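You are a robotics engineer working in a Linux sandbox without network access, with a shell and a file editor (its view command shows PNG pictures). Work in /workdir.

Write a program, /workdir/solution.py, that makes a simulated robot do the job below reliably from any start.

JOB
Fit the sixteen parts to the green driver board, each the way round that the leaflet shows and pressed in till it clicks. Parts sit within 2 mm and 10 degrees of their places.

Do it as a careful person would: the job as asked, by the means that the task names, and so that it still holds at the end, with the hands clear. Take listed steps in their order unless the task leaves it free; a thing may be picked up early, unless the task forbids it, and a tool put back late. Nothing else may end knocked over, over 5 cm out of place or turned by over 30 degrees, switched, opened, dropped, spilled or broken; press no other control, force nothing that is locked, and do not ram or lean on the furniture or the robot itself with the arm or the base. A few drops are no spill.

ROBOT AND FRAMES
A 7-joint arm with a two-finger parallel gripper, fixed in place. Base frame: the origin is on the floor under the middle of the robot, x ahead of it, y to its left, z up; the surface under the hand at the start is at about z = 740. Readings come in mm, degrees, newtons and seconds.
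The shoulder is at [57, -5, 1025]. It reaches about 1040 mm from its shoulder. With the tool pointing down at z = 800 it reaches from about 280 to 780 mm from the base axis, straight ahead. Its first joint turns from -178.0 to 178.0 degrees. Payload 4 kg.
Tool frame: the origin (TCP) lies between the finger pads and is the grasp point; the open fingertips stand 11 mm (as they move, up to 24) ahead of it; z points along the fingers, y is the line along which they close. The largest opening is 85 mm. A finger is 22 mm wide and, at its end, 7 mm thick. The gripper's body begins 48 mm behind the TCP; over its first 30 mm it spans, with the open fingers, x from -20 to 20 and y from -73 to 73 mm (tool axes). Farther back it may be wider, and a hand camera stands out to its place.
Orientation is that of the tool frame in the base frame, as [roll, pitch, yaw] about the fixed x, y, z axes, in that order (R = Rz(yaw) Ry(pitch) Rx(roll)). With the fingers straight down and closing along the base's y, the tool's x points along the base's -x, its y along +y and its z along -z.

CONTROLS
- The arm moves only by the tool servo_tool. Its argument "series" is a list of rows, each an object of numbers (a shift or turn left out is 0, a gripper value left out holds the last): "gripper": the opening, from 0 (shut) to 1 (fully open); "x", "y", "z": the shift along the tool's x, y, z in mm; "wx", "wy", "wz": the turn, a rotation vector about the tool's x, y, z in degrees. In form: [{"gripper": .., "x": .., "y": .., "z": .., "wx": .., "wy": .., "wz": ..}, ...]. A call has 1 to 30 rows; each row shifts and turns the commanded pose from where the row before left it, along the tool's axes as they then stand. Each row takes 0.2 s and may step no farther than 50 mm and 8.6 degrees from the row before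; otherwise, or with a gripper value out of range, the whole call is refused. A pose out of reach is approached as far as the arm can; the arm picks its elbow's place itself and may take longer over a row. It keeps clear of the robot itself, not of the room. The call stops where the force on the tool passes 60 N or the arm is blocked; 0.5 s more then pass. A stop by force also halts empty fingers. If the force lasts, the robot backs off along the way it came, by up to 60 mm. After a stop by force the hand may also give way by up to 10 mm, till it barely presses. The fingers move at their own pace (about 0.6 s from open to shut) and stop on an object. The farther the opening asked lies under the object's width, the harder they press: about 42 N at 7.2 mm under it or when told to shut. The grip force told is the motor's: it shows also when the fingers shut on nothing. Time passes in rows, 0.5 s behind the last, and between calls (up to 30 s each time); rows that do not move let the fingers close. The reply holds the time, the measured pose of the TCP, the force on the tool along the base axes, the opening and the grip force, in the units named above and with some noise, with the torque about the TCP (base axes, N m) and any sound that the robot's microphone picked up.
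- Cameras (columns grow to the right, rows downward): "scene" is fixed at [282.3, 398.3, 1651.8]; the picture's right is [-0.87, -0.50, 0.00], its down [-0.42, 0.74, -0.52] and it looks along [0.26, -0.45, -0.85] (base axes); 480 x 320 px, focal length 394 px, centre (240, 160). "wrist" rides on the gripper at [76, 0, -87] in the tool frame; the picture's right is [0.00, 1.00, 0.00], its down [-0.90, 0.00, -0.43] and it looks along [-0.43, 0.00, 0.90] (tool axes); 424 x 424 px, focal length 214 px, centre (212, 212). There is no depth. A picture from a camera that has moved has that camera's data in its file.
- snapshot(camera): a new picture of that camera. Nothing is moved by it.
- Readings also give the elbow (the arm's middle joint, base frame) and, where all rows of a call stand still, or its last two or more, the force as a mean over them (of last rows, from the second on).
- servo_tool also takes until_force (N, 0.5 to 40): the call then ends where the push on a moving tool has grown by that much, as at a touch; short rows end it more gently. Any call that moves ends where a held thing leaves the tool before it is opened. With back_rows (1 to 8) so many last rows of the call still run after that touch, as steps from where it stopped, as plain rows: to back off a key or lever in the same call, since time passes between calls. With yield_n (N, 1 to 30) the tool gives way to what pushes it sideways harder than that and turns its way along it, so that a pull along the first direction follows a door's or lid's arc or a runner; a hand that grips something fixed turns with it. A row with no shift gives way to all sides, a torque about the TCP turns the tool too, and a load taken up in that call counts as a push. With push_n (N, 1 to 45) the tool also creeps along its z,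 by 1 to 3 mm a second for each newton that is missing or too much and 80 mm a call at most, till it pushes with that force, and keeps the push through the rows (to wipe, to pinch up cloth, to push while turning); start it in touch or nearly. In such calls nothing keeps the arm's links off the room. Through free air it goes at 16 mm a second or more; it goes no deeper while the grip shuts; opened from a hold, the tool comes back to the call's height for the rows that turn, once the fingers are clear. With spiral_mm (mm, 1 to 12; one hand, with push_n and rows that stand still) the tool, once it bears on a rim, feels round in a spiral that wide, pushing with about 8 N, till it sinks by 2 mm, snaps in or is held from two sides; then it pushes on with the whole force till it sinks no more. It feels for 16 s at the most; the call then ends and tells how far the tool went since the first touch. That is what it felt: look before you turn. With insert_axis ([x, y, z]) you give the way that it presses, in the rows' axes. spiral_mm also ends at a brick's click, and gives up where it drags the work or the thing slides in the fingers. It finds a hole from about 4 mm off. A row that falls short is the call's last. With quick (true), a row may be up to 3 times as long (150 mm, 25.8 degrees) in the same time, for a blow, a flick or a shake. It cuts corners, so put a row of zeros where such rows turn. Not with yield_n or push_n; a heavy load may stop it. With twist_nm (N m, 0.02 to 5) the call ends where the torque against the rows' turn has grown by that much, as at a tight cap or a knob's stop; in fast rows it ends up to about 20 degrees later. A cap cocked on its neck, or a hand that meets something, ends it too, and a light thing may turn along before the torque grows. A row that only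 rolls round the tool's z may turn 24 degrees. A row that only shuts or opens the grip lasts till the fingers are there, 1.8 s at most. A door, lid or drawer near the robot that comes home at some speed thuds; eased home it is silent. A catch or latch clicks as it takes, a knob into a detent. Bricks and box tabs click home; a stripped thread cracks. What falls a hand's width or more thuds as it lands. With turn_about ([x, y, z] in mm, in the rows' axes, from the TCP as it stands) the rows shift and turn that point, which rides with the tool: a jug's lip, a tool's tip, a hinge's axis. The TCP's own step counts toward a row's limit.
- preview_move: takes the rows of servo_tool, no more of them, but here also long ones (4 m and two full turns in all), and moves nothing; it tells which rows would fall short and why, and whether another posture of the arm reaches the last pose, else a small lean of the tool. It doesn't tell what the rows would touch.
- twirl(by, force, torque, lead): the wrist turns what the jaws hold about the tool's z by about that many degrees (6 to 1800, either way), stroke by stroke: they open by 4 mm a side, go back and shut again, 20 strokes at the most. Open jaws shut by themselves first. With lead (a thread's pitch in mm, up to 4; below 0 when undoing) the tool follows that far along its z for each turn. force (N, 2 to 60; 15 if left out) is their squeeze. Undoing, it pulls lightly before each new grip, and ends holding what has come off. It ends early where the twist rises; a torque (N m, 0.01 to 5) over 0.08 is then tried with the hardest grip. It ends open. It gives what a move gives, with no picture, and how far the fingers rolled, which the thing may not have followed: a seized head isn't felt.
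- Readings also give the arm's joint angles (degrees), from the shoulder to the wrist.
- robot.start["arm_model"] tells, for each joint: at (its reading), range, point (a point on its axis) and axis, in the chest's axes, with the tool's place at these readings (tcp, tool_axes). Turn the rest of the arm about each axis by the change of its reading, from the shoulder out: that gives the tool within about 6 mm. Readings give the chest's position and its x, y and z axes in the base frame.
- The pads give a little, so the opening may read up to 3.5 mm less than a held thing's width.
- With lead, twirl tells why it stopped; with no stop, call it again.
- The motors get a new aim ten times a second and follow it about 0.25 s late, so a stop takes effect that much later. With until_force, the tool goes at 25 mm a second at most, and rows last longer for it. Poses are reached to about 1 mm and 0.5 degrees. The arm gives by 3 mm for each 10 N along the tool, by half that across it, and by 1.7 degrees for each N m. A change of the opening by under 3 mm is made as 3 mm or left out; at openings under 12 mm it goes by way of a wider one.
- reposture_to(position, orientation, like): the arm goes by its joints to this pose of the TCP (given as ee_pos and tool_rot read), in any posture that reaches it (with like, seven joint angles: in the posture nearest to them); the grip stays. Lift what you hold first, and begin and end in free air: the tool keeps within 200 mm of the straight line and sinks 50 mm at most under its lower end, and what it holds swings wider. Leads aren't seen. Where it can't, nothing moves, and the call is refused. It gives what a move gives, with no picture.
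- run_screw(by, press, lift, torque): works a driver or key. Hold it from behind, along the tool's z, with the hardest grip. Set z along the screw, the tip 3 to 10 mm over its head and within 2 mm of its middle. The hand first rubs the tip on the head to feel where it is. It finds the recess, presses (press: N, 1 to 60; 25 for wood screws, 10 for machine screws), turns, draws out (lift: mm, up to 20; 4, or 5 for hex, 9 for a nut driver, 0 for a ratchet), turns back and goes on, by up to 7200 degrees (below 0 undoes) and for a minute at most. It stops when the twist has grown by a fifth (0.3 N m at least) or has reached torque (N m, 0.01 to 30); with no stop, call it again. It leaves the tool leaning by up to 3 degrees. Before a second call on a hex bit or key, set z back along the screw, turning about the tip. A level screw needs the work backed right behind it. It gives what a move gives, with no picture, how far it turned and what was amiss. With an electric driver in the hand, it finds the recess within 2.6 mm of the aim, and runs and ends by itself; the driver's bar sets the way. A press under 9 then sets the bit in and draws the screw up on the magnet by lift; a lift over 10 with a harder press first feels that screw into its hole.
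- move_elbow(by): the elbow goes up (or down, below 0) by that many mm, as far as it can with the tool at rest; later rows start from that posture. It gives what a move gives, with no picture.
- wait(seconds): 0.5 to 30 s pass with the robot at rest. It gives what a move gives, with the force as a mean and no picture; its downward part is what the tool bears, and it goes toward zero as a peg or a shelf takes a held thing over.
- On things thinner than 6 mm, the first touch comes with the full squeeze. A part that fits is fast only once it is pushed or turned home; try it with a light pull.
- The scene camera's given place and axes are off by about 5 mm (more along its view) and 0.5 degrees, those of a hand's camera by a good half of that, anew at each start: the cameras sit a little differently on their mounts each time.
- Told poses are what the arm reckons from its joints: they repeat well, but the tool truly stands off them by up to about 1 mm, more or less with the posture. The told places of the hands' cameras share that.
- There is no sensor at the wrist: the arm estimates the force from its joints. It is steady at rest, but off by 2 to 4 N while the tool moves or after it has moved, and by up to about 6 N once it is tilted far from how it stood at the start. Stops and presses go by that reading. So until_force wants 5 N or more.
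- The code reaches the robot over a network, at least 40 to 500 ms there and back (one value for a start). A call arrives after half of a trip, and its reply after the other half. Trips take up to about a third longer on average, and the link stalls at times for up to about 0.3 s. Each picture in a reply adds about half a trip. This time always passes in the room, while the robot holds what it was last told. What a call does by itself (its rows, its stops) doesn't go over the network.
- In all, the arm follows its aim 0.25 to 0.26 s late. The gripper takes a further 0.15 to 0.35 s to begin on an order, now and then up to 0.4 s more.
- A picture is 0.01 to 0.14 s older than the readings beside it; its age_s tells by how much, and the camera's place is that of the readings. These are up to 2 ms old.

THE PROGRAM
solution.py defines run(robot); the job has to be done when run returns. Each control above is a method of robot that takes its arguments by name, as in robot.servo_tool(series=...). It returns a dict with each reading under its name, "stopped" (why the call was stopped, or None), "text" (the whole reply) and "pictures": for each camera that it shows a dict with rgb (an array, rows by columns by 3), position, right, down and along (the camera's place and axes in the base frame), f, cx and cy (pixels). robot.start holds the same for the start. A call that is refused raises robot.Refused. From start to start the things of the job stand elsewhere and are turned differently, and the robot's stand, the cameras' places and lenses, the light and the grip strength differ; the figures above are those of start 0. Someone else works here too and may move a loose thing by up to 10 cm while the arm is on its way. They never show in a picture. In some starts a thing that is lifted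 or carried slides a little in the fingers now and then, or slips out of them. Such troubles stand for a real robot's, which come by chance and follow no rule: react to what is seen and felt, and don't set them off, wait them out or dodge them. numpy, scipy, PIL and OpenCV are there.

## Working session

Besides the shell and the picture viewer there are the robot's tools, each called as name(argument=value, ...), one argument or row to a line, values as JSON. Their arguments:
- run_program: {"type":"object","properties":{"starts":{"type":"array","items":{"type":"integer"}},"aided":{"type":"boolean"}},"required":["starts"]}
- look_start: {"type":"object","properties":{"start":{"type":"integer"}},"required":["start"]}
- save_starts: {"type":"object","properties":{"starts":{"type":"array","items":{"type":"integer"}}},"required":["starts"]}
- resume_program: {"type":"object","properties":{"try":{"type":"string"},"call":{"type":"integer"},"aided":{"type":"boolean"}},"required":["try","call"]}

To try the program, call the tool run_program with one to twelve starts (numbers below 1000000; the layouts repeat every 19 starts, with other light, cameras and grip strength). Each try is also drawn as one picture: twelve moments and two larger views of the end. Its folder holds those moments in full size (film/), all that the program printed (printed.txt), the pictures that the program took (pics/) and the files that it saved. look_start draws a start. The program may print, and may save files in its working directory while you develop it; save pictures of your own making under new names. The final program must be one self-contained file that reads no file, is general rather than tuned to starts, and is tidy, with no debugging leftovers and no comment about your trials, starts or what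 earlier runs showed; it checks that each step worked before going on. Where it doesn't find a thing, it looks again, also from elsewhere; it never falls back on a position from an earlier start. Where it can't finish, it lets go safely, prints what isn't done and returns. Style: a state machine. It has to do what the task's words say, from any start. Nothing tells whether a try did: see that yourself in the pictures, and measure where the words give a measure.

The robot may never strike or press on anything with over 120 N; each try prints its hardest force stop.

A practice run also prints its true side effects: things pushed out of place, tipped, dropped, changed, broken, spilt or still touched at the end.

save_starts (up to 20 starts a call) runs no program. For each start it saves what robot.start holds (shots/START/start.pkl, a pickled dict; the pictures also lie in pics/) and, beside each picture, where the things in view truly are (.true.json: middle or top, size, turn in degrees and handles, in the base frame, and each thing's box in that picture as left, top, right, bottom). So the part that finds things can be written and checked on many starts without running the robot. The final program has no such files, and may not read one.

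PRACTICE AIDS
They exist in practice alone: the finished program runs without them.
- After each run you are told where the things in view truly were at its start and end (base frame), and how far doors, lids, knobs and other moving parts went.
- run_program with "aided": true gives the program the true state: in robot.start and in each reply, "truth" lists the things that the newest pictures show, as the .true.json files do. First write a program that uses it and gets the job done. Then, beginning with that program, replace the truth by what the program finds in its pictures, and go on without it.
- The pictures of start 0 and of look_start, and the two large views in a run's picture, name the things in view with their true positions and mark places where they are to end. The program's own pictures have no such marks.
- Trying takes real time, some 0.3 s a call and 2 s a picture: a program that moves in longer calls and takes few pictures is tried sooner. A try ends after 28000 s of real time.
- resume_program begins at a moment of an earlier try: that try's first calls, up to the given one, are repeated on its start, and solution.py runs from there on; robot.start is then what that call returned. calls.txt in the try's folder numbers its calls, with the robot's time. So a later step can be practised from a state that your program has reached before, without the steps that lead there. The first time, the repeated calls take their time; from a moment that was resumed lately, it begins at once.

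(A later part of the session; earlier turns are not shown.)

View /workdir/pics/a.png

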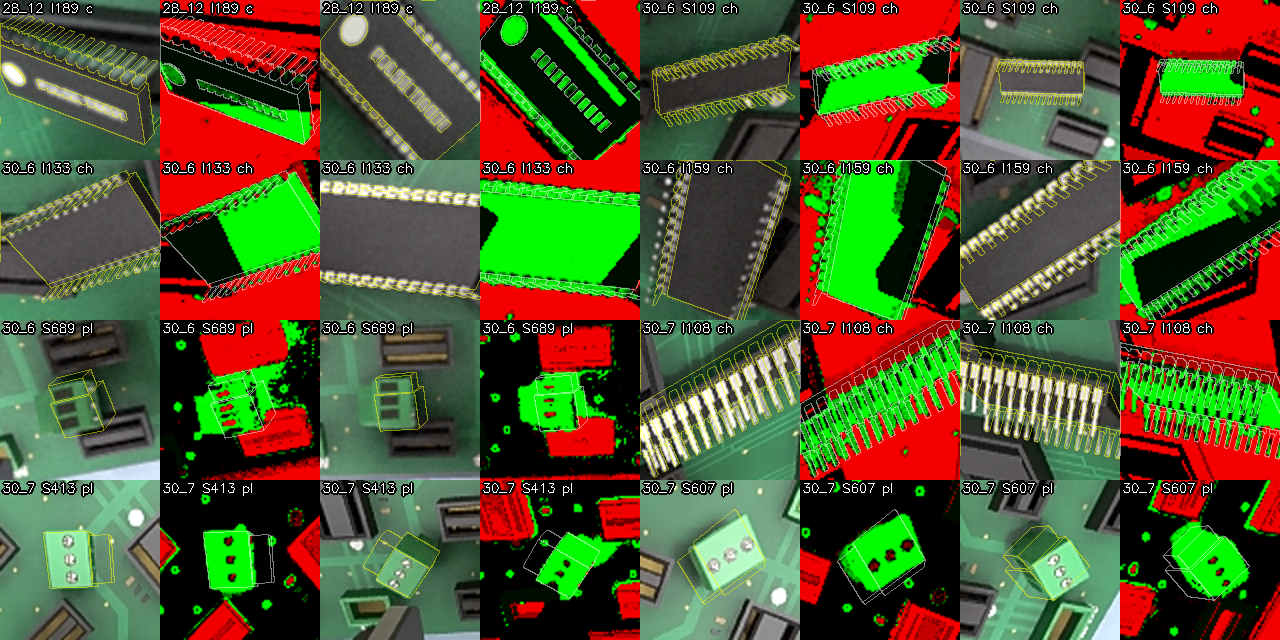

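```bash
cd /workdir && wc -l src/*.py && cat src/g_parts.py
```

```text
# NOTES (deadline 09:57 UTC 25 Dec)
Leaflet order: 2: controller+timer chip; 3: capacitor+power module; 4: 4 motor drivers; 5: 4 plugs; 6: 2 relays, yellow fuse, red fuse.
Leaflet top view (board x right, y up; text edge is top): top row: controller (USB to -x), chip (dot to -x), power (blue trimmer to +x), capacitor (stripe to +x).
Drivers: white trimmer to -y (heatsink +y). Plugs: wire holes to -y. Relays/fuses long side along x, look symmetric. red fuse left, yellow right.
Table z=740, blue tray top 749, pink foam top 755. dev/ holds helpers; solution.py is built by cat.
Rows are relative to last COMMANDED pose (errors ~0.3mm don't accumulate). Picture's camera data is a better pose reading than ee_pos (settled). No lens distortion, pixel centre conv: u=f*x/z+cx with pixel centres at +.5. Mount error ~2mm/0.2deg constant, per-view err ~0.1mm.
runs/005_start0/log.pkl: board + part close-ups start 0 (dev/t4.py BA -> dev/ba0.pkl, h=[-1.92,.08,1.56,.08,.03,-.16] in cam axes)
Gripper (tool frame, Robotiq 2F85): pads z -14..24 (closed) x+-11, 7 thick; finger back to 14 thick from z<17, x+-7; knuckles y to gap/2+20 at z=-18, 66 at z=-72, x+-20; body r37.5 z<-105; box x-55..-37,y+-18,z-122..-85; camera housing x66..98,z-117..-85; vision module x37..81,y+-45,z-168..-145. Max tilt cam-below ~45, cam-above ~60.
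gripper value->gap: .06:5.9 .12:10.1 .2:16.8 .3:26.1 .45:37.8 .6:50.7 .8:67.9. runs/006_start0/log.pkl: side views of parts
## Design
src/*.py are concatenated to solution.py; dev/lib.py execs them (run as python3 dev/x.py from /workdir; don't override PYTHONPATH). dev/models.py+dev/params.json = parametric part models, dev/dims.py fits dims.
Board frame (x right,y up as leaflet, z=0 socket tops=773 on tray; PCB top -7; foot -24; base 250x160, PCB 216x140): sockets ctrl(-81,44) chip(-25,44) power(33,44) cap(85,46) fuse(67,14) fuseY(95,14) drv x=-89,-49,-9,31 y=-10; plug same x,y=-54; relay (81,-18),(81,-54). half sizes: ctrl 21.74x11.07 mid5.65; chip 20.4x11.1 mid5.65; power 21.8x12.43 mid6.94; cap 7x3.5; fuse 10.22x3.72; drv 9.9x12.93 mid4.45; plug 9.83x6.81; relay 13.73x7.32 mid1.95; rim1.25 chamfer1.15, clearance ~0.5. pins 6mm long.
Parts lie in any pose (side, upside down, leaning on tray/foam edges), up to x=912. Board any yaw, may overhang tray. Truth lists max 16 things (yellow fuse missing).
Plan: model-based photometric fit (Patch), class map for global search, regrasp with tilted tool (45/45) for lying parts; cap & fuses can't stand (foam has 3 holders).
IK posture() in src/g_arm.py matches robot to 2deg; reposture_to(like=) works (20deg/s, settles). Servo line lags ~2-3mm at reply when arm is stretched. Keep prints SHORT in runs (tool output echoes them); write logs to files. ~3 min real per 75 pictures.
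Tray 700x300 with 2 pink pads fixed; glare can whiten parts. Dataset runs (dev/e5.py, load(dir) in dev/lib.py): runs/007_*, 008_*, 009_*.
027 ran WITHOUT trace (pure src). A full run takes ~75 min real (4 parallel), ~2300 s sim. Relay/fuse print is on both sides (symmetric, verified).
028: 6 parallel = 47 min (simulator-limited, cpu ~100s each). 4/6; fails: start 3 plug false-fitted 4mm high, start 12 chip + red fuse
029: sound 'pop' = a clicked part came out again (seen on bear(3) with tipping board). Friction drag works for plug on table, NOT on tray/foam. Lying fuse squirts out if pad overlap is shallow -> feel for the ground.
030 (injected drops, dev/h_drop.py): friction drag works on the PCB. Weak: spotting drivers/plugs lying on the PCB. dev/brief.sh RUN = compact log.
    83 src/a_head.py
   129 src/b_shape.py
    95 src/c_things.py
   201 src/d_fit.py
   188 src/e_board.py
   120 src/f_ground.py
   380 src/g_parts.py
   298 src/h_arm.py
   267 src/i_grasp.py
   576 src/j_job.py
  2337 total
# --------------------------------------------------------------------------- finding the parts

TONE_LOW, TONE_STEP, TONE_BINS = np.float32([2.6, -1.4, -1.8]), np.float32([0.1, 0.05, 0.05]), (32, 64, 64)
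RANDOM = np.random.default_rng(0)


def tone_bins(tone):
    cell = np.clip(((tone - TONE_LOW) / TONE_STEP).astype("i4"), 0, np.subtract(TONE_BINS, 1))
    return (cell[..., 0] * TONE_BINS[1] + cell[..., 1]) * TONE_BINS[2] + cell[..., 2]


def tone_counts(bins, sigma):
    counts = np.bincount(bins.ravel(), minlength=math.prod(TONE_BINS)).astype("f4")
    return ndimage.gaussian_filter(counts.reshape(TONE_BINS), sigma, truncate=3).ravel()


@functools.cache
def tone_spread(colour, count=60000):
    """How often a colour shows in each tone: under shade, glare, colour cast and blur with its neighbours."""
    rng = np.random.default_rng(0)
    lit = colour * np.exp(rng.normal(-0.03, 0.3, (count, 1)) + rng.normal(0, 0.045, (count, 3)))
    glare = rng.uniform(0, 1, (count, 1)) * rng.choice([20, 130, 220], (count, 1), p=[0.67, 0.25, 0.08])
    rgb = (lit ** 2.2 + glare ** 2.2) ** (1 / 2.2)
    share = rng.uniform(0, 0.4, (count, 1)) * (rng.random((count, 1)) < 0.25)
    rgb += share * (rng.uniform(20, 200, (count, 1)) * np.exp(rng.normal(0, 0.15, (count, 3))) - rgb)
    return tone_counts(tone_bins(tones(np.clip(rgb + rng.normal(0, 2, (count, 3)), 0, 255))), (0.8, 1.2, 1.2)) / count


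def plain_areas(view, pixels):
    """The pixels of smooth areas that are larger than any part."""
    tone = blur(tones(view.rgb), 1)
    slope = sum(cv2.Sobel(tone, cv2.CV_32F, dx, dy, ksize=1, scale=0.5) ** 2 for dx, dy in ((1, 0), (0, 1))).sum(2)
    smooth = slope < max(0.03 ** 2, 5 * np.median(slope))
    _, labels = cv2.connectedComponents(cv2.erode(smooth.astype("u1"), np.ones((3, 3), "u1")), connectivity=4)
    depth = (view.camera.t[2] - TRAY) / np.maximum(-view.rays(pixels)[..., 2], 0.3)
    areas = np.bincount(labels.ravel(), ((depth / view.f) ** 2).ravel())
    return grow((labels > 0) & (areas > 1800)[labels], 1)


def surroundings(tone, region, plain):
    """For each pixel: the tone of the nearest plain ground, how far that can be trusted, and how much brighter than usual it shows."""
    core = ~grow(~plain, 3) & np.isin(region, (0, 2, 3))
    if not core.any():
        return tone, 0, 0
    distance, nearest = ndimage.distance_transform_edt(~core, return_indices=True)
    local = (blur(tone * core[..., None], 4) / (blur(core.astype("f4"), 4)[..., None] + 1e-6))[tuple(nearest)]
    trust = np.clip(2 - distance / 30, 0, 1).astype("f4") * (region == region[tuple(nearest)])
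    usual = np.where((region == 0) & (local[..., 1] - local[..., 2] > 0.36), tones(WOOD)[0], tones([colours[0] for colours in REGION_COLOURS])[region, 0])
    return local, trust, trust * np.clip(local[..., 0] - usual, -0.5, 0.7)


def board_tone(view, bare):
    """For each pixel, the tone that the board's green has around it, from the pixels where it is expected to be bare."""
    size = int(35 * view.f / max(view.camera.t[2] - BOARD_TOP, 70)) | 1
    bare = (bare & is_green(tones(blur(view.rgb, 0.8)) - (0, 0.08, 0.06)))[..., None].astype("f4")
    sums = np.dstack([view.rgb * bare, bare])
    sums = cv2.blur(sums, (size, size)) + 0.01 * cv2.blur(sums, (3 * size, 3 * size)) + np.float32([*PCB, 1]) * 1e-4
    return tones(cv2.medianBlur(np.where(bare, view.rgb, sums[..., :3] / sums[..., 3:]).clip(0, 255).astype("u1"), size))


def density(deviation, clusters):
    """How often, for each bin of tones, these deviations from the board's green occur in a mixture of clusters."""
    deviation = deviation - np.float32(0.42 * Z) * deviation[..., 1:2]
    return sum(share * TONE_STEP.prod() / (15.75 * math.prod(spread)) * np.exp(-(((deviation - np.float32(mean)) / np.float32(spread)) ** 2).sum(-1) / 2)
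               for share, mean, spread in clusters)


# Clusters of deviations in brightness, paleness and hue: the bare board with its tracks and shadows, and a plug's top and sides.
BOARD_CLUSTERS = [(0.52, (0, 0, 0), (0.04, 0.035, 0.013)), (0.13, (0.11, -0.075, 0.01), (0.07, 0.06, 0.015)), (0.27, (-0.08, 0, 0), (0.12, 0.085, 0.024))]
MARKS = float(__import__('os').environ.get('MK',0.15))
PLUG_CLUSTERS = [(0.6, (0.25, -0.07, -0.095), (0.22, 0.11, 0.035)), (0.3, (-0.42, -0.23, -0.135), (0.3, 0.14, 0.04))]
PCB, MAT, WOOD, CLOTH = (64, 124, 82), (98, 98, 98), (200, 160, 108), (45, 120, 175)
REGION_COLOURS = [[MAT, WOOD], [MAT, WOOD, CLOTH], [(160, 176, 188)], [(230, 168, 172)], [(95, 96, 100), COLOURS["black"]],
                  [PCB, *(COLOURS[name] for name in ("white", "metal", "grey", "black", "gold"))], [(200, 190, 160), (120, 114, 98), (70, 68, 62)]]


class Evidence:
    """For each pixel of a view and each material, the log odds that it shows that material rather than what should be there.

    The ground falls into regions: open table, the rest of the room, tray, foam, the board's base, its green top and the label.
    The odds are kept as levels of one byte.
    """

    ZERO, SCALE = 128, 50

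    def __init__(self, view, ground, board, bodies):
        self.view, whole = view, (0, 0, *view.size)
        tone = tones(view.rgb)
        bins = tone_bins(tone)
        pixels = np.dstack(np.meshgrid(*(np.arange(n) + 0.5 for n in view.size)))
        region = np.where(ground.is_open(view.on_level(pixels, TABLE + 5)) & (view.rays(pixels)[..., 2] < 0), 0, 1)
        for shape, pose, numbers in ((TRAY_SHAPE, ground.tray, (2, 3)), (LABEL_SHAPE, ground.tray, (6, 6)), (BOARD_SHAPE, board, (4, 5))):
            label = shape.draw(view, pose, whole)[0]
            region = np.where(label < 0, region, np.where(label < FACES, *numbers))
        known, nearest = np.full(bins.shape, -1), np.full(bins.shape, np.inf, "f4")
        for shape, pose in bodies:
            if window := shape.window(view, pose, 1):
                crop = np.s_[window[1]:window[3], window[0]:window[2]]
                label, depth = shape.draw(view, pose, window)
                known[crop] = np.where(depth < nearest[crop], shape.material[label], known[crop])
                nearest[crop] = np.minimum(nearest[crop], depth)
        self.blind, self.hidden_from = grow(np.isfinite(view.fingers), 2), (nearest + 2).astype("f2")
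        plain, on_board = plain_areas(view, pixels) & ~self.blind, np.isin(region, (4, 5))
        green = board_tone(view, (region == 5) & ~grow(known >= 0, 2) & ~self.blind)
        expected = 0
        for number, colours in enumerate(REGION_COLOURS):
            chosen = bins[(region == number) & ~self.blind & (known < 0) & (plain | (number in (1, 4, 5)))]
            spread = np.mean([tone_spread(colour) for colour in colours], 0)
            if len(chosen) > 200:
                spread = 0.1 * spread + 0.9 * (tone_counts(chosen, (1.2, 0.8, 0.8)) + 1500 * spread) / (len(chosen) + 1500) if number != 5 else spread
            spread = MARKS * spread[bins] + density(tone - green, BOARD_CLUSTERS) if number == 5 else spread[bins]
            expected = expected + blur((region == number).astype("f4"), 2) * spread
        local, trust, gain = surroundings(tone, region, plain)
        deviation = (tone - local) / np.float32([0.11, 0.05, 0.05])
        expected = expected + 0.7 * trust * (0.058 * np.exp(-(deviation ** 2).sum(2) / 2) - expected)
        light = green[..., 0] - tones(PCB)[0]
        lit, shaded = (tone_bins(tone - np.multiply.outer(by, X.astype("f4"))) for by in (np.where(on_board, light + 0.45, gain), on_board * (light - 0.2)))
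< truncated lines 170-177 >
...float32(0), np.float32(2.3)))
        odds[:, self.blind] = 0
        odds[:, [0, -1]] = odds[:, :, [0, -1]] = 0
        self.levels, self.softened = (odds * self.SCALE + (self.ZERO + 0.5)).astype("u1"), {}

    def soft(self, sigma):
        if sigma not in self.softened:
            self.softened[sigma] = np.array([blur(levels, sigma) for levels in self.levels])
        return self.softened[sigma]

    @classmethod
    def odds(cls, levels):
        return (levels - np.float32(cls.ZERO)) / cls.SCALE


def sphere(count):
    z, bearing = 1 - (2 * np.arange(count) + 1) / count, np.arange(count) * math.pi * (3 - math.sqrt(5))
    return np.c_[np.sqrt(1 - z * z) * np.cos(bearing), np.sqrt(1 - z * z) * np.sin(bearing), z]


SIGHT_LINES = sphere(200)


@functools.cache
def skin(kind, count=360):
    """For each line of sight: points on the part's visible surface, their materials and the area that they cover."""
    shape, points, materials, areas = SHAPES[kind], [], [], []
    for line in SIGHT_LINES:
        lens = Lens(Pose(swing(Z, -line), shape.middle + 300 * line), 300 * 28 / shape.radius, (56, 56))
        label, depth = shape.draw(lens, Pose(), (0, 0, 56, 56))
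        rows, columns = np.nonzero(label >= 0)
        chosen = (np.arange(count) * 0.618034 % 1 * len(rows)).astype(int)
        areas.append(len(rows) * (shape.radius / 28) ** 2)
        rows, columns = rows[chosen], columns[chosen]
        points.append(lens.camera.t + lens.rays(np.c_[columns, rows] + 0.5) * depth[rows, columns, None] - shape.middle)
        materials.append(shape.material[label[rows, columns]])
    return np.array(points, "f4").transpose(0, 2, 1), np.array(materials, "i4"), np.array(areas)


def support(kind, evidences, axes, middles, sigma, count):
    """The log odds, times mm^2 and as a mean over the views, for the part with these axes and middles."""
    points, materials, areas = skin(kind)
    totals = []
    for evidence in evidences:
        view = evidence.view
        line = (np.einsum("nij,ni->nj", axes, view.camera.t - middles) @ SIGHT_LINES.T).argmax(1)
        q = (view.camera.R.T @ axes).astype("f4") @ points[line, :, :count] + ((middles - view.camera.t) @ view.camera.R).astype("f4")[..., None]
        scale = np.float32(view.f) / np.maximum(q[:, 2], 1)
        u, v = (np.clip((q[:, i] * scale + np.float32(view.centre[i])).astype("i4"), 0, view.size[i] - 1) for i in (0, 1))
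        pixels = v * view.size[0] + u
        levels = evidence.soft(sigma).take(materials[line, :count] * evidence.blind.size + pixels)
        levels[q[:, 2] > evidence.hidden_from.take(pixels)] = evidence.ZERO
        totals.append(evidence.odds(levels.mean(1)) * areas[line])
    return np.average(np.sort(totals, 0), 0, [0.4] + [1] * (len(totals) - 1))


@functools.cache
def rests(kind):
    """The directions, in the part's frame, that can point down while it rests on a level ground."""
    shape, downs = SHAPES[kind], []
    for plane in sorted(shape.hull.equations, key=lambda e: -(e[:3] @ shape.middle + e[3])):
        foot = shape.middle - (plane[:3] @ shape.middle + plane[3]) * plane[:3]
        if (shape.hull.equations @ np.append(foot, 1)).max() < 0.6 and all(angle_between(plane[:3], d) > 30 for d in downs):
            downs.append(plane[:3])
    return np.array(downs)


CUBE_TURNS = Rotation.create_group("O").as_matrix()


def strain(kind, axes, middles, relief):
    """The share of their support that poses lose by floating, sinking in or not resting on a face."""
    if relief is None:
        return np.zeros(len(axes))
    shape = SHAPES[kind]
    tips = (shape.tips - shape.middle) @ axes.transpose(0, 2, 1) + middles[:, None]
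    floor = relief.under(tips)
    level = np.ptp(floor, axis=1) < 1
    gap = np.abs((tips[..., 2] - floor).min(1))
    lean = np.degrees(np.arccos(np.minimum(-axes[:, 2] @ rests(kind).T, 1).max(1)))
    if kind == "capacitor":
        lean = np.minimum(lean, np.degrees(np.arcsin(np.minimum(np.abs(axes[:, 2, 2]), 1))))
    cores = middles + axes @ (weight_middle(kind) - shape.middle)
    buried = np.clip(relief.under(cores) - cores[:, 2], 0, 6)
    return np.where(level, 0.02, 0.008) * np.clip(gap - 0.7, 0, 5) + np.where(level, 0.008, 0.001) * np.clip(lean - 1, 0, 15) + 0.25 * buried


def climb(kind, evidences, relief, axes, middles, stages):
    """Random hill climbing on many poses at once. Gives the distinct ones, the best first, with their scores."""
    for parents, shift, angle, sigma, count in stages:
        axes, middles = axes[:parents], middles[:parents]
        for _ in range(2):
            children = 5 + 150 // len(axes)
            noise = RANDOM.normal(size=(len(axes), children, 6)) * (np.arange(children) > 0)[:, None]
            noise[:, ::2, 2:5] *= 0.2
            tried_axes = Rotation.from_rotvec(noise[..., 3:].reshape(-1, 3) * angle, degrees=True).as_matrix() @ np.repeat(axes, children, 0)
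            tried_middles = (middles[:, None] + noise[..., :3] * shift).reshape(-1, 3)
            scores = support(kind, evidences, tried_axes, tried_middles, sigma, count)
            scores -= np.maximum(scores, skin(kind)[2].mean()) * strain(kind, tried_axes, tried_middles, relief)
            best = scores.reshape(-1, children).argmax(1) + children * np.arange(len(axes))
            best = best[np.argsort(-scores[best])]
            axes, middles, scores = tried_axes[best], tried_middles[best], scores[best]
        likeness = np.max([np.einsum("aij,bij->ab", axes, axes @ twin) for twin in twins(kind)], 0)
        alike = np.triu(likeness > 1 + 2 * math.cos(math.radians(14)), 1).any(0)
        axes, middles, scores = axes[~alike], middles[~alike], scores[~alike]
    return axes, middles, scores


def settled(kind, axes, middles, relief):
    """The middles at which parts with these axes touch the relief."""
    tips = (SHAPES[kind].tips - SHAPES[kind].middle) @ axes.transpose(0, 2, 1) + middles[:, None]
    return middles - np.clip(relief.clearance(tips), -30, 30)[:, None] * Z


def search(kind, evidences, place, relief):
    """Likely axes and middles of this kind of part near a place, the best first, with their scores."""
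    axes = np.array([turn(yaw * Z) @ swing(down, -Z) for down in rests(kind) for yaw in range(0, 360, 24)])
    middles = settled(kind, axes, np.tile(place, (len(axes), 1)), relief)
    return climb(kind, evidences, relief, axes, middles, ((200, 4, 6, 2.5, 40), (50, 3, 9, 2.5, 55), (24, 2, 8, 1.2, 89), (12, 1.2, 5, 1.2, 89)))


def locate(kind, evidences, earlier, relief, others):
    """Searches around a part's earlier pose, tries the best poses every way round and fits them. Gives sightings, the best first."""
    shape, views = SHAPES[kind], [evidence.view for evidence in evidences]
    axes, middles, _ = search(kind, evidences, earlier @ shape.middle, relief)
    axes, middles = np.vstack([axes, earlier.R[None]]), np.vstack([middles, earlier @ shape.middle])
    turns = [turn(roll * Z) @ flip for roll in range(0, 360, 30) for flip in (np.eye(3), turn(180 * X))] if kind == "capacitor" else CUBE_TURNS
    turned, core = (axes[:2, None] @ turns).reshape(-1, 3, 3), weight_middle(kind)
    places = np.repeat(middles[:2] + axes[:2] @ (core - shape.middle), len(turns), 0) - turned @ (core - shape.middle)
    axes, middles = np.vstack([axes, turned]), np.vstack([middles, (places + settled(kind, turned, places, relief)) / 2])
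    axes, middles, scores = climb(kind, evidences, relief, axes, middles, ((99, 1.2, 4, 1.2, 89), (28, 0.8, 4, 0.6, 144), (20, 0.4, 2, 0.6, 144)))
    area = skin(kind)[2].mean()
    poses = [Pose(R, t - R @ shape.middle) for R, t, score in zip(axes, middles, scores) if score >= scores[0] - 0.2 * max(scores[0], area)]

    def fitted(poses, softs, known=()):
        sightings = sorted([*known, *(Sighting(kind, *refine(kind, views, pose, others, softs), evidences, relief) for pose in poses)], key=lambda s: -s.rating)
        return [s for i, s in enumerate(sightings) if not any(s.matches(other) for other in sightings[:i])]

    faint = scores[0] < 0.5 * area
    sightings = fitted([earlier, *poses[:20 if faint else 9]], (2.6, 2, 1.6, 1.1, 0.8)[0 if faint else 2:])
    for _ in range(2):
        best = sightings[0]
        flips = [best.pose @ Pose(turn(180 * axis), core) @ Pose(t=-core) for axis in (X, Y, Z)]
        sightings = fitted(flips, (1.6, 1.1, 0.8), sightings)
        if sightings[0].matches(best):
            break
    return fitted([s.pose for s in sightings[:3]], (1.4, 1.0, 0.8, 0.7, 0.7))


class Sighting:
    """A part as the pictures show it: its pose, how well that is known and how well it fits."""

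    def __init__(self, kind, pose, information, misfit, evidences, relief):
        self.kind, self.pose, self.information, self.misfit = kind, pose, information, misfit
        self.shape, self.middle, self.views = SHAPES[kind], pose @ SHAPES[kind].middle, [e.view for e in evidences]
        self.support = float(support(kind, evidences, pose.R[None], self.middle[None], 0.6, 360)[0])
        self.scale = max(self.support, skin(kind)[2].mean())
        self.rating = self.support + self.scale * (math.log(0.2 / (misfit + 0.03)) / 4 - strain(kind, pose.R[None], self.middle[None], relief)[0] / 2)

    def stands_out(self):
        """The share of the part's pixels whose colours are rare in its surroundings."""
        shares = [0.0]
        for view in self.views:
            if window := self.shape.window(view, self.pose, 9):
                crop = np.s_[window[1]:window[3], window[0]:window[2]]
                body, clear = self.shape.draw(view, self.pose, window)[0] >= 0, np.isinf(view.fingers[crop])
                tone = tones(blur(view.rgb[crop], 0.7)) / np.float32([0.14, 0.07, 0.07])
                inner, outer = (tone[mask & clear][::3] for mask in (body, grow(body, 8) & ~grow(body, 3)))
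                if min(len(inner), len(outer)) > 10:
                    shares.append(((spatial.distance.cdist(inner, outer) < 1).mean(1) < 0.04).mean())
        return sum(shares) / max(len(shares) - 1, 1)

    def is_real(self):
        misfit, strength = 1 if self.information is None else self.misfit, self.support / skin(self.kind)[2].mean()
        needed = [rarity for most, least, rarity in ((0.25, -0.3, 0.8), (0.3, 0.03, 0.28), (math.inf, 0.1, 0.42)) if misfit < most and strength > least]
        return bool(needed) and self.stands_out() > min(needed)

    def overlaps(self, other):
        return any((a.shape.hull.equations @ np.append(a.pose.inv() @ b.middle, 1)).max() < 2 for a, b in ((self, other), (other, self)))

    def matches(self, other, angle=14):
        return min(self.pose.angle_to(other.pose @ Pose(twin)) for twin in twins(self.kind)) < angle


def refine(kind, views, pose, others=(), softs=(1.6, 1.2, 0.9, 0.7, 0.7), prior=None, wary=False):
    """Fits the part's faces to the views. Gives the pose, its information matrix and the misfit.

    prior is a pose and its information matrix, for twists about that pose's origin.
    """
    for soft in softs:
        matrix, vector, misfits = np.diag([0.3] * 3 + [60.0] * 3), np.zeros(6), []
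        if prior:
            matrix = matrix + prior[1]
            vector += prior[1] @ twist_to(pose, prior[0])
        for view in views:
            if patch := patch_of(view, SHAPES[kind], pose, others, soft, stiffness=1 + 3 * soft ** 2):
                a, b = patch.equations(wary)
                matrix, vector = matrix + a, vector + b
                misfits.append(patch.misfit)
        pose = pose.nudged(np.linalg.solve(matrix, vector))
    return pose, matrix, float(np.mean(misfits or [9]))


def lead(sightings):
    """By what share the best sighting beats the next one that lies another way round."""
    best = sightings[0]
    return min([(best.rating - s.rating) / best.scale for s in sightings if not s.matches(best, 25)], default=1)


def in_hand(kind, view, hold, others, jarred):
    """How a part that was gripped at hold sits between the pads now. It may have slid down, or have been jarred by a push."""
    tool, pose = view.tool, view.tool @ hold
    shift, angle = (0.6, 4) if jarred else (0.3, 1.2)
    spread = np.linalg.inv(information(tool @ Pose(t=(0, 0, pad_tip(view.gap) - 4)), pose.t, (shift, 0.3, shift), (1, angle, 1)))
    sliding = np.r_[1.2 * (Z - tool.R[2, 1] * tool.R[:, 1]), 0, 0, 0]
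    rolling = lever(pose @ SHAPES[kind].middle, pose.t) @ np.r_[0, 0, 0, pose.R[:, 2]] * 0.15 * (kind == "capacitor")
    prior = (pose, np.linalg.inv(spread + np.outer(sliding, sliding) + np.outer(rolling, rolling)))
    return tool.inv() @ refine(kind, [view], pose, others, (1.6, 1.2, 0.9, 0.7, 0.7, 0.7), prior, wary=True)[0]


@functools.cache
def main_materials(kind):
    shares = np.bincount(skin(kind)[1].ravel()) / skin(kind)[1].size
    return np.nonzero(shares > 0.1)[0]


def showing(evidences, place, count):
    """The nearest views that show this place."""
    found = []
    for evidence in evidences:
        uv, depth = evidence.view.project(place)
        if depth > 40 and ((uv > 8) & (uv + 8 < evidence.view.size)).all() and not evidence.blind[int(uv[1]), int(uv[0])]:
            found.append((np.linalg.norm(place - evidence.view.camera.t), evidence))
    return [evidence for _, evidence in sorted(found, key=lambda f: f[0])[:count]]


def spot_parts(evidences, wanted, ground, relief, is_new):
    """Rough sightings of the wanted kinds of part (a count for each) that are not yet explained in the views."""
    field = np.dstack([FIELD, relief.under(FIELD) + 6])
    projections = [evidence.view.project(field) for evidence in evidences]
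    weights = [sample((~e.blind).astype("f4"), uv) * (depth > 40) * (200 / np.maximum(depth, 150)) ** 3 for e, (uv, depth) in zip(evidences, projections)]
    options = []
    for kind, count in wanted.items():
        odds = sum(weight * sample(blur(e.odds(e.levels[main_materials(kind)].max(0)), 2.5), uv) for e, (uv, _), weight in zip(evidences, projections, weights))
        odds = np.where(ground.open & (sum(weights) > 0.05), odds / (sum(weights) + 0.05), -9).astype("f4")
        peaks = np.argwhere((odds == cv2.dilate(odds, np.ones((7, 7), "u1"))) & (odds > -0.7))
        for cell in sorted(map(tuple, peaks), key=lambda cell: -odds[cell])[:count + 5]:
            if near := showing(evidences, field[cell], 3):
                axes, middles, _ = search(kind, near, field[cell], relief)
                options.append(Sighting(kind, Pose(axes[0], middles[0] - axes[0] @ SHAPES[kind].middle), None, 0.17, near, relief))
    found = []
    for option in sorted(options, key=lambda s: -s.support):
        room = sum(s.kind == option.kind for s in found) < wanted[option.kind]
        if room and is_new(option) and not any(map(option.overlaps, found)) and option.is_real():
            found.append(option)
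    return found
```

```bash
cd /workdir && sed -n 92,112p src/g_parts.py; cat dev/s8.py; diff /tmp/src_before_board/g_parts.py src/g_parts.py
```

```text
        for shape, pose, numbers in ((TRAY_SHAPE, ground.tray, (2, 3)), (LABEL_SHAPE, ground.tray, (6, 6)), (BOARD_SHAPE, board, (4, 5))):
            label = shape.draw(view, pose, whole)[0]
            region = np.where(label < 0, region, np.where(label < FACES, *numbers))
        known, nearest = np.full(bins.shape, -1), np.full(bins.shape, np.inf, "f4")
        for shape, pose in bodies:
            if window := shape.window(view, pose, 1):
                crop = np.s_[window[1]:window[3], window[0]:window[2]]
                label, depth = shape.draw(view, pose, window)
                known[crop] = np.where(depth < nearest[crop], shape.material[label], known[crop])
                nearest[crop] = np.minimum(nearest[crop], depth)
        self.blind, self.hidden_from = grow(np.isfinite(view.fingers), 2), (nearest + 2).astype("f2")
        plain, on_board = plain_areas(view, pixels) & ~self.blind, np.isin(region, (4, 5))
        green = board_tone(view, (region == 5) & ~grow(known >= 0, 2) & ~self.blind)
        expected = 0
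        for number, colours in enumerate(REGION_COLOURS):
            chosen = bins[(region == number) & ~self.blind & (known < 0) & (plain | (number in (1, 4, 5)))]
            spread = np.mean([tone_spread(colour) for colour in colours], 0)
            if len(chosen) > 200:
                spread = 0.1 * spread + 0.9 * (tone_counts(chosen, (1.2, 0.8, 0.8)) + 1500 * spread) / (len(chosen) + 1500) if number != 5 else spread
            spread = MARKS * spread[bins] + density(tone - green, BOARD_CLUSTERS) if number == 5 else spread[bins]
            expected = expected + blur((region == number).astype("f4"), 2) * spread
exec(open('dev/lib.py').read())
import re
# loose parts on the board: spotting (seek views) and locating (inspect views)
def cases(d):
    R=Run(d);segs=[(int(m[1]),m[2]) for m in re.finditer(r'^#(\d+) t\d+ (\w+)',open(R.d+'/x.txt').read(),re.M)];out=[]
    for (a,name),(b,_) in zip(segs,segs[1:]):
        ns=[n for n in sorted(R.V) if a<n<=b and R.F[n] and os.path.exists(R.F[n])]
        if name not in('SEEK','INSPECT') or len(ns)<3: continue
        G,B,st=R.ground(a);T={}
        for n in ns:
            for t in R.V[n][4] or []:
                k=KIND.get(t['name']);q=B.inv()@np.array(t['centre'],float)
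                if k and abs(q[0])<125 and abs(q[1])<80 and q[2]<25 and not any(SOCKETS[i].kind==k and np.linalg.norm((SOCKETS[i].mouth.t-q)[:2])<4 for i in st['fitted']): T[k,tuple(np.round(np.array(t['centre'])/6))]=t
        for (k,_),t in T.items():
            c=np.array(t['centre'],float)
            if name=='SEEK' or any(e[0]=='study' and e[1][-1]==ns[-1] and e[2]==k and np.linalg.norm(Pose(*e[3])@SHAPES[k].middle-c)<20 for e in R.EV): out.append((d,name,a,ns[-10:],k,t))
    return out
def one(c):
    d,name,a,ns,kind,t=c;R=Run(d);G,B,st=R.ground(a);mid=np.array(t['centre'],float);RANDOM.bit_generator.state=np.random.default_rng(1).bit_generator.state
    fixed=[(k.shape,B@k.mouth) for k in SOCKETS]+[(SHAPES[SOCKETS[i].kind],B@Pose(*p)) for i,p in st['fitted'].items()]
    loose=[(SHAPES[p[0]],Pose(*p[1])) for p in st['loose'] if np.linalg.norm(Pose(*p[1])@SHAPES[p[0]].middle-mid)>25 or p[0]!=kind]
    rel=G.relief.with_bodies([(BOARD_SHAPE,B)]+fixed);E=[Evidence(R.view(n),G,B,fixed+loose) for n in ns];area=skin(kind)[2].mean()
    f=spot_parts(E,{kind:1},G,rel,lambda p:all(np.linalg.norm(p.middle-q@s.middle)>9 for s,q in loose));dd=np.linalg.norm(f[0].middle-mid) if f else -1
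    near=showing(E,mid,6)
    if not near: return None
    r=locate(kind,near,f[0].pose if 0<dd<15 else Pose(turn(RANDOM.normal(size=3)*90),mid+RANDOM.normal(size=3)*3)@Pose(t=-SHAPES[kind].middle),rel,fixed+loose);b=r[0]
    tilt=angle_between(b.pose.R[:,2],Z);yaw=math.degrees(math.atan2(b.pose.R[1,0],b.pose.R[0,0]));per=180 if len(twins(kind))>1 else 360
    ok=np.linalg.norm(b.middle-mid)<4 and abs(tilt-t.get('tilt',0))<10 and (abs((yaw-t['yaw']+per/2)%per-per/2)<15 or abs(b.pose.R[2,0])>.9)
    line='%s %s%d %-6s spot %4.0f s%.2f | ok%d real%d s%.2f m%.2f l%.2f d%.1f t%d/%d'%(d[1:3]+'_'+d[9:],name[0],a,kind[:6],dd,f[0].support/area if f else 0,ok,b.is_real(),b.support/area,b.misfit,lead(r),np.linalg.norm(b.middle-mid),tilt,t.get('tilt',0))
    def om(e):
        lab=SHAPES[kind].draw(e.view,b.pose,(0,0,424,424))[0];m=np.where(lab>=0,SHAPES[kind].material[lab],main_materials(kind)[-1])
        o=e.odds(np.take_along_axis(e.levels,m[None],0)[0]);v=View.__new__(View);v.__dict__=dict(e.view.__dict__);v.rgb=np.dstack([np.clip(-o*110,0,255),np.clip(o*110,0,255),0*o]).astype('u1');return overlay(v,SHAPES[kind],b.pose,half=40,scale=2,col=(255,255,255))
    return line,0<dd<15,ok,b.is_real(),[text(x,line[:12]) for e in (near*2)[:2] for x in (overlay(e.view,SHAPES[kind],b.pose,half=40,scale=2),om(e))]
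if not os.path.exists('/tmp/s8.pkl'):
    C=sum((cases(d[5:]) for d in sorted(glob.glob('runs/028*')+glob.glob('runs/03*'))),[]);seen=collections.Counter();K=[]
    for c in C:
        key=(c[0],c[1],c[4],tuple(np.round(np.array(c[5]['centre'])/8)));seen[key]+=1
        if seen[key]<=2: K.append(c)
    pickle.dump(K,open('/tmp/s8.pkl','wb'))
C=[c for c in pickle.load(open('/tmp/s8.pkl','rb')) if len(sys.argv)<2 or c[4].split()[-1] in sys.argv[1:]]
O=[o for o in pmap(one,C) if o];bad=[o for o in O if not all(o[1:4])]
print('\n'.join(o[0] for o in bad));print(len(O),'spot',sum(o[1] for o in O),'ok',sum(o[2] for o in O),'ok&real',sum(o[2] and o[3] for o in O))
if bad: sheet([i for o in bad[:12] for i in o[4]],8,'a')
52,54c52,74
< MAT, WOOD, CLOTH = (98, 98, 98), (200, 160, 108), (45, 120, 175)
< REGION_COLOURS = [[MAT, WOOD], [MAT, WOOD, CLOTH], [(160, 176, 188)], [(230, 168, 172)], [(95, 96, 100), COLOURS["black"]], [(60, 116, 74)],
<                   [(200, 190, 160), (120, 114, 98), (70, 68, 62)]]
---
> def board_tone(view, bare):
>     """For each pixel, the tone that the board's green has around it, from the pixels where it is expected to be bare."""
>     size = int(35 * view.f / max(view.camera.t[2] - BOARD_TOP, 70)) | 1
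>     bare = (bare & is_green(tones(blur(view.rgb, 0.8)) - (0, 0.08, 0.06)))[..., None].astype("f4")
>     sums = np.dstack([view.rgb * bare, bare])
>     sums = cv2.blur(sums, (size, size)) + 0.01 * cv2.blur(sums, (3 * size, 3 * size)) + np.float32([*PCB, 1]) * 1e-4
>     return tones(cv2.medianBlur(np.where(bare, view.rgb, sums[..., :3] / sums[..., 3:]).clip(0, 255).astype("u1"), size))
> 
> 
> def density(deviation, clusters):
>     """How often, for each bin of tones, these deviations from the board's green occur in a mixture of clusters."""
>     deviation = deviation - np.float32(0.42 * Z) * deviation[..., 1:2]
>     return sum(share * TONE_STEP.prod() / (15.75 * math.prod(spread)) * np.exp(-(((deviation - np.float32(mean)) / np.float32(spread)) ** 2).sum(-1) / 2)
>                for share, mean, spread in clusters)
> 
> 
> # Clusters of deviations in brightness, paleness and hue: the bare board with its tracks and shadows, and a plug's top and sides.
> BOARD_CLUSTERS = [(0.52, (0, 0, 0), (0.04, 0.035, 0.013)), (0.13, (0.11, -0.075, 0.01), (0.07, 0.06, 0.015)), (0.27, (-0.08, 0, 0), (0.12, 0.085, 0.024))]
> MARKS = float(__import__('os').environ.get('MK',0.15))
> PLUG_CLUSTERS = [(0.6, (0.25, -0.07, -0.095), (0.22, 0.11, 0.035)), (0.3, (-0.42, -0.23, -0.135), (0.3, 0.14, 0.04))]
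> PCB, MAT, WOOD, CLOTH = (64, 124, 82), (98, 98, 98), (200, 160, 108), (45, 120, 175)
> REGION_COLOURS = [[MAT, WOOD], [MAT, WOOD, CLOTH], [(160, 176, 188)], [(230, 168, 172)], [(95, 96, 100), COLOURS["black"]],
>                   [PCB, *(COLOURS[name] for name in ("white", "metal", "grey", "black", "gold"))], [(200, 190, 160), (120, 114, 98), (70, 68, 62)]]
83c103,104
<         plain = plain_areas(view, pixels) & ~self.blind
---
>         plain, on_board = plain_areas(view, pixels) & ~self.blind, np.isin(region, (4, 5))
>         green = board_tone(view, (region == 5) & ~grow(known >= 0, 2) & ~self.blind)
89,90c110,112
<                 spread = 0.1 * spread + 0.9 * (tone_counts(chosen, (1.2, 0.8, 0.8)) + 1500 * spread) / (len(chosen) + 1500)
<             expected = expected + blur((region == number).astype("f4"), 2) * spread[bins]
---
>                 spread = 0.1 * spread + 0.9 * (tone_counts(chosen, (1.2, 0.8, 0.8)) + 1500 * spread) / (len(chosen) + 1500) if number != 5 else spread
>             spread = MARKS * spread[bins] + density(tone - green, BOARD_CLUSTERS) if number == 5 else spread[bins]
>             expected = expected + blur((region == number).astype("f4"), 2) * spread
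94,95c116,119
<         dimmed = tone_bins(tone - np.multiply.outer(gain, X.astype("f4")))
<         likely = np.array([0.4 * tone_spread(colour)[bins] + 0.6 * tone_spread(colour)[dimmed] for colour in COLOURS.values()])
---
>         light = green[..., 0] - tones(PCB)[0]
>         lit, shaded = (tone_bins(tone - np.multiply.outer(by, X.astype("f4"))) for by in (np.where(on_board, light + 0.45, gain), on_board * (light - 0.2)))
>         likely = np.array([0.6 * tone_spread(colour)[lit] + 0.4 * tone_spread(colour)[shaded] for colour in COLOURS.values()])
>         likely[MATERIALS.index("green"), on_board] = 0.3 * likely[MATERIALS.index("green"), on_board] + 0.7 * density((tone - green)[on_board], PLUG_CLUSTERS)
100d123
<         on_board = np.isin(region, (4, 5))
102c125
<         odds = np.minimum(odds, np.where(plain, np.float32(0), np.float32(2.3)))
---
>         odds = np.minimum(odds, np.where(plain & ~on_board, np.float32(0), np.float32(2.3)))
```

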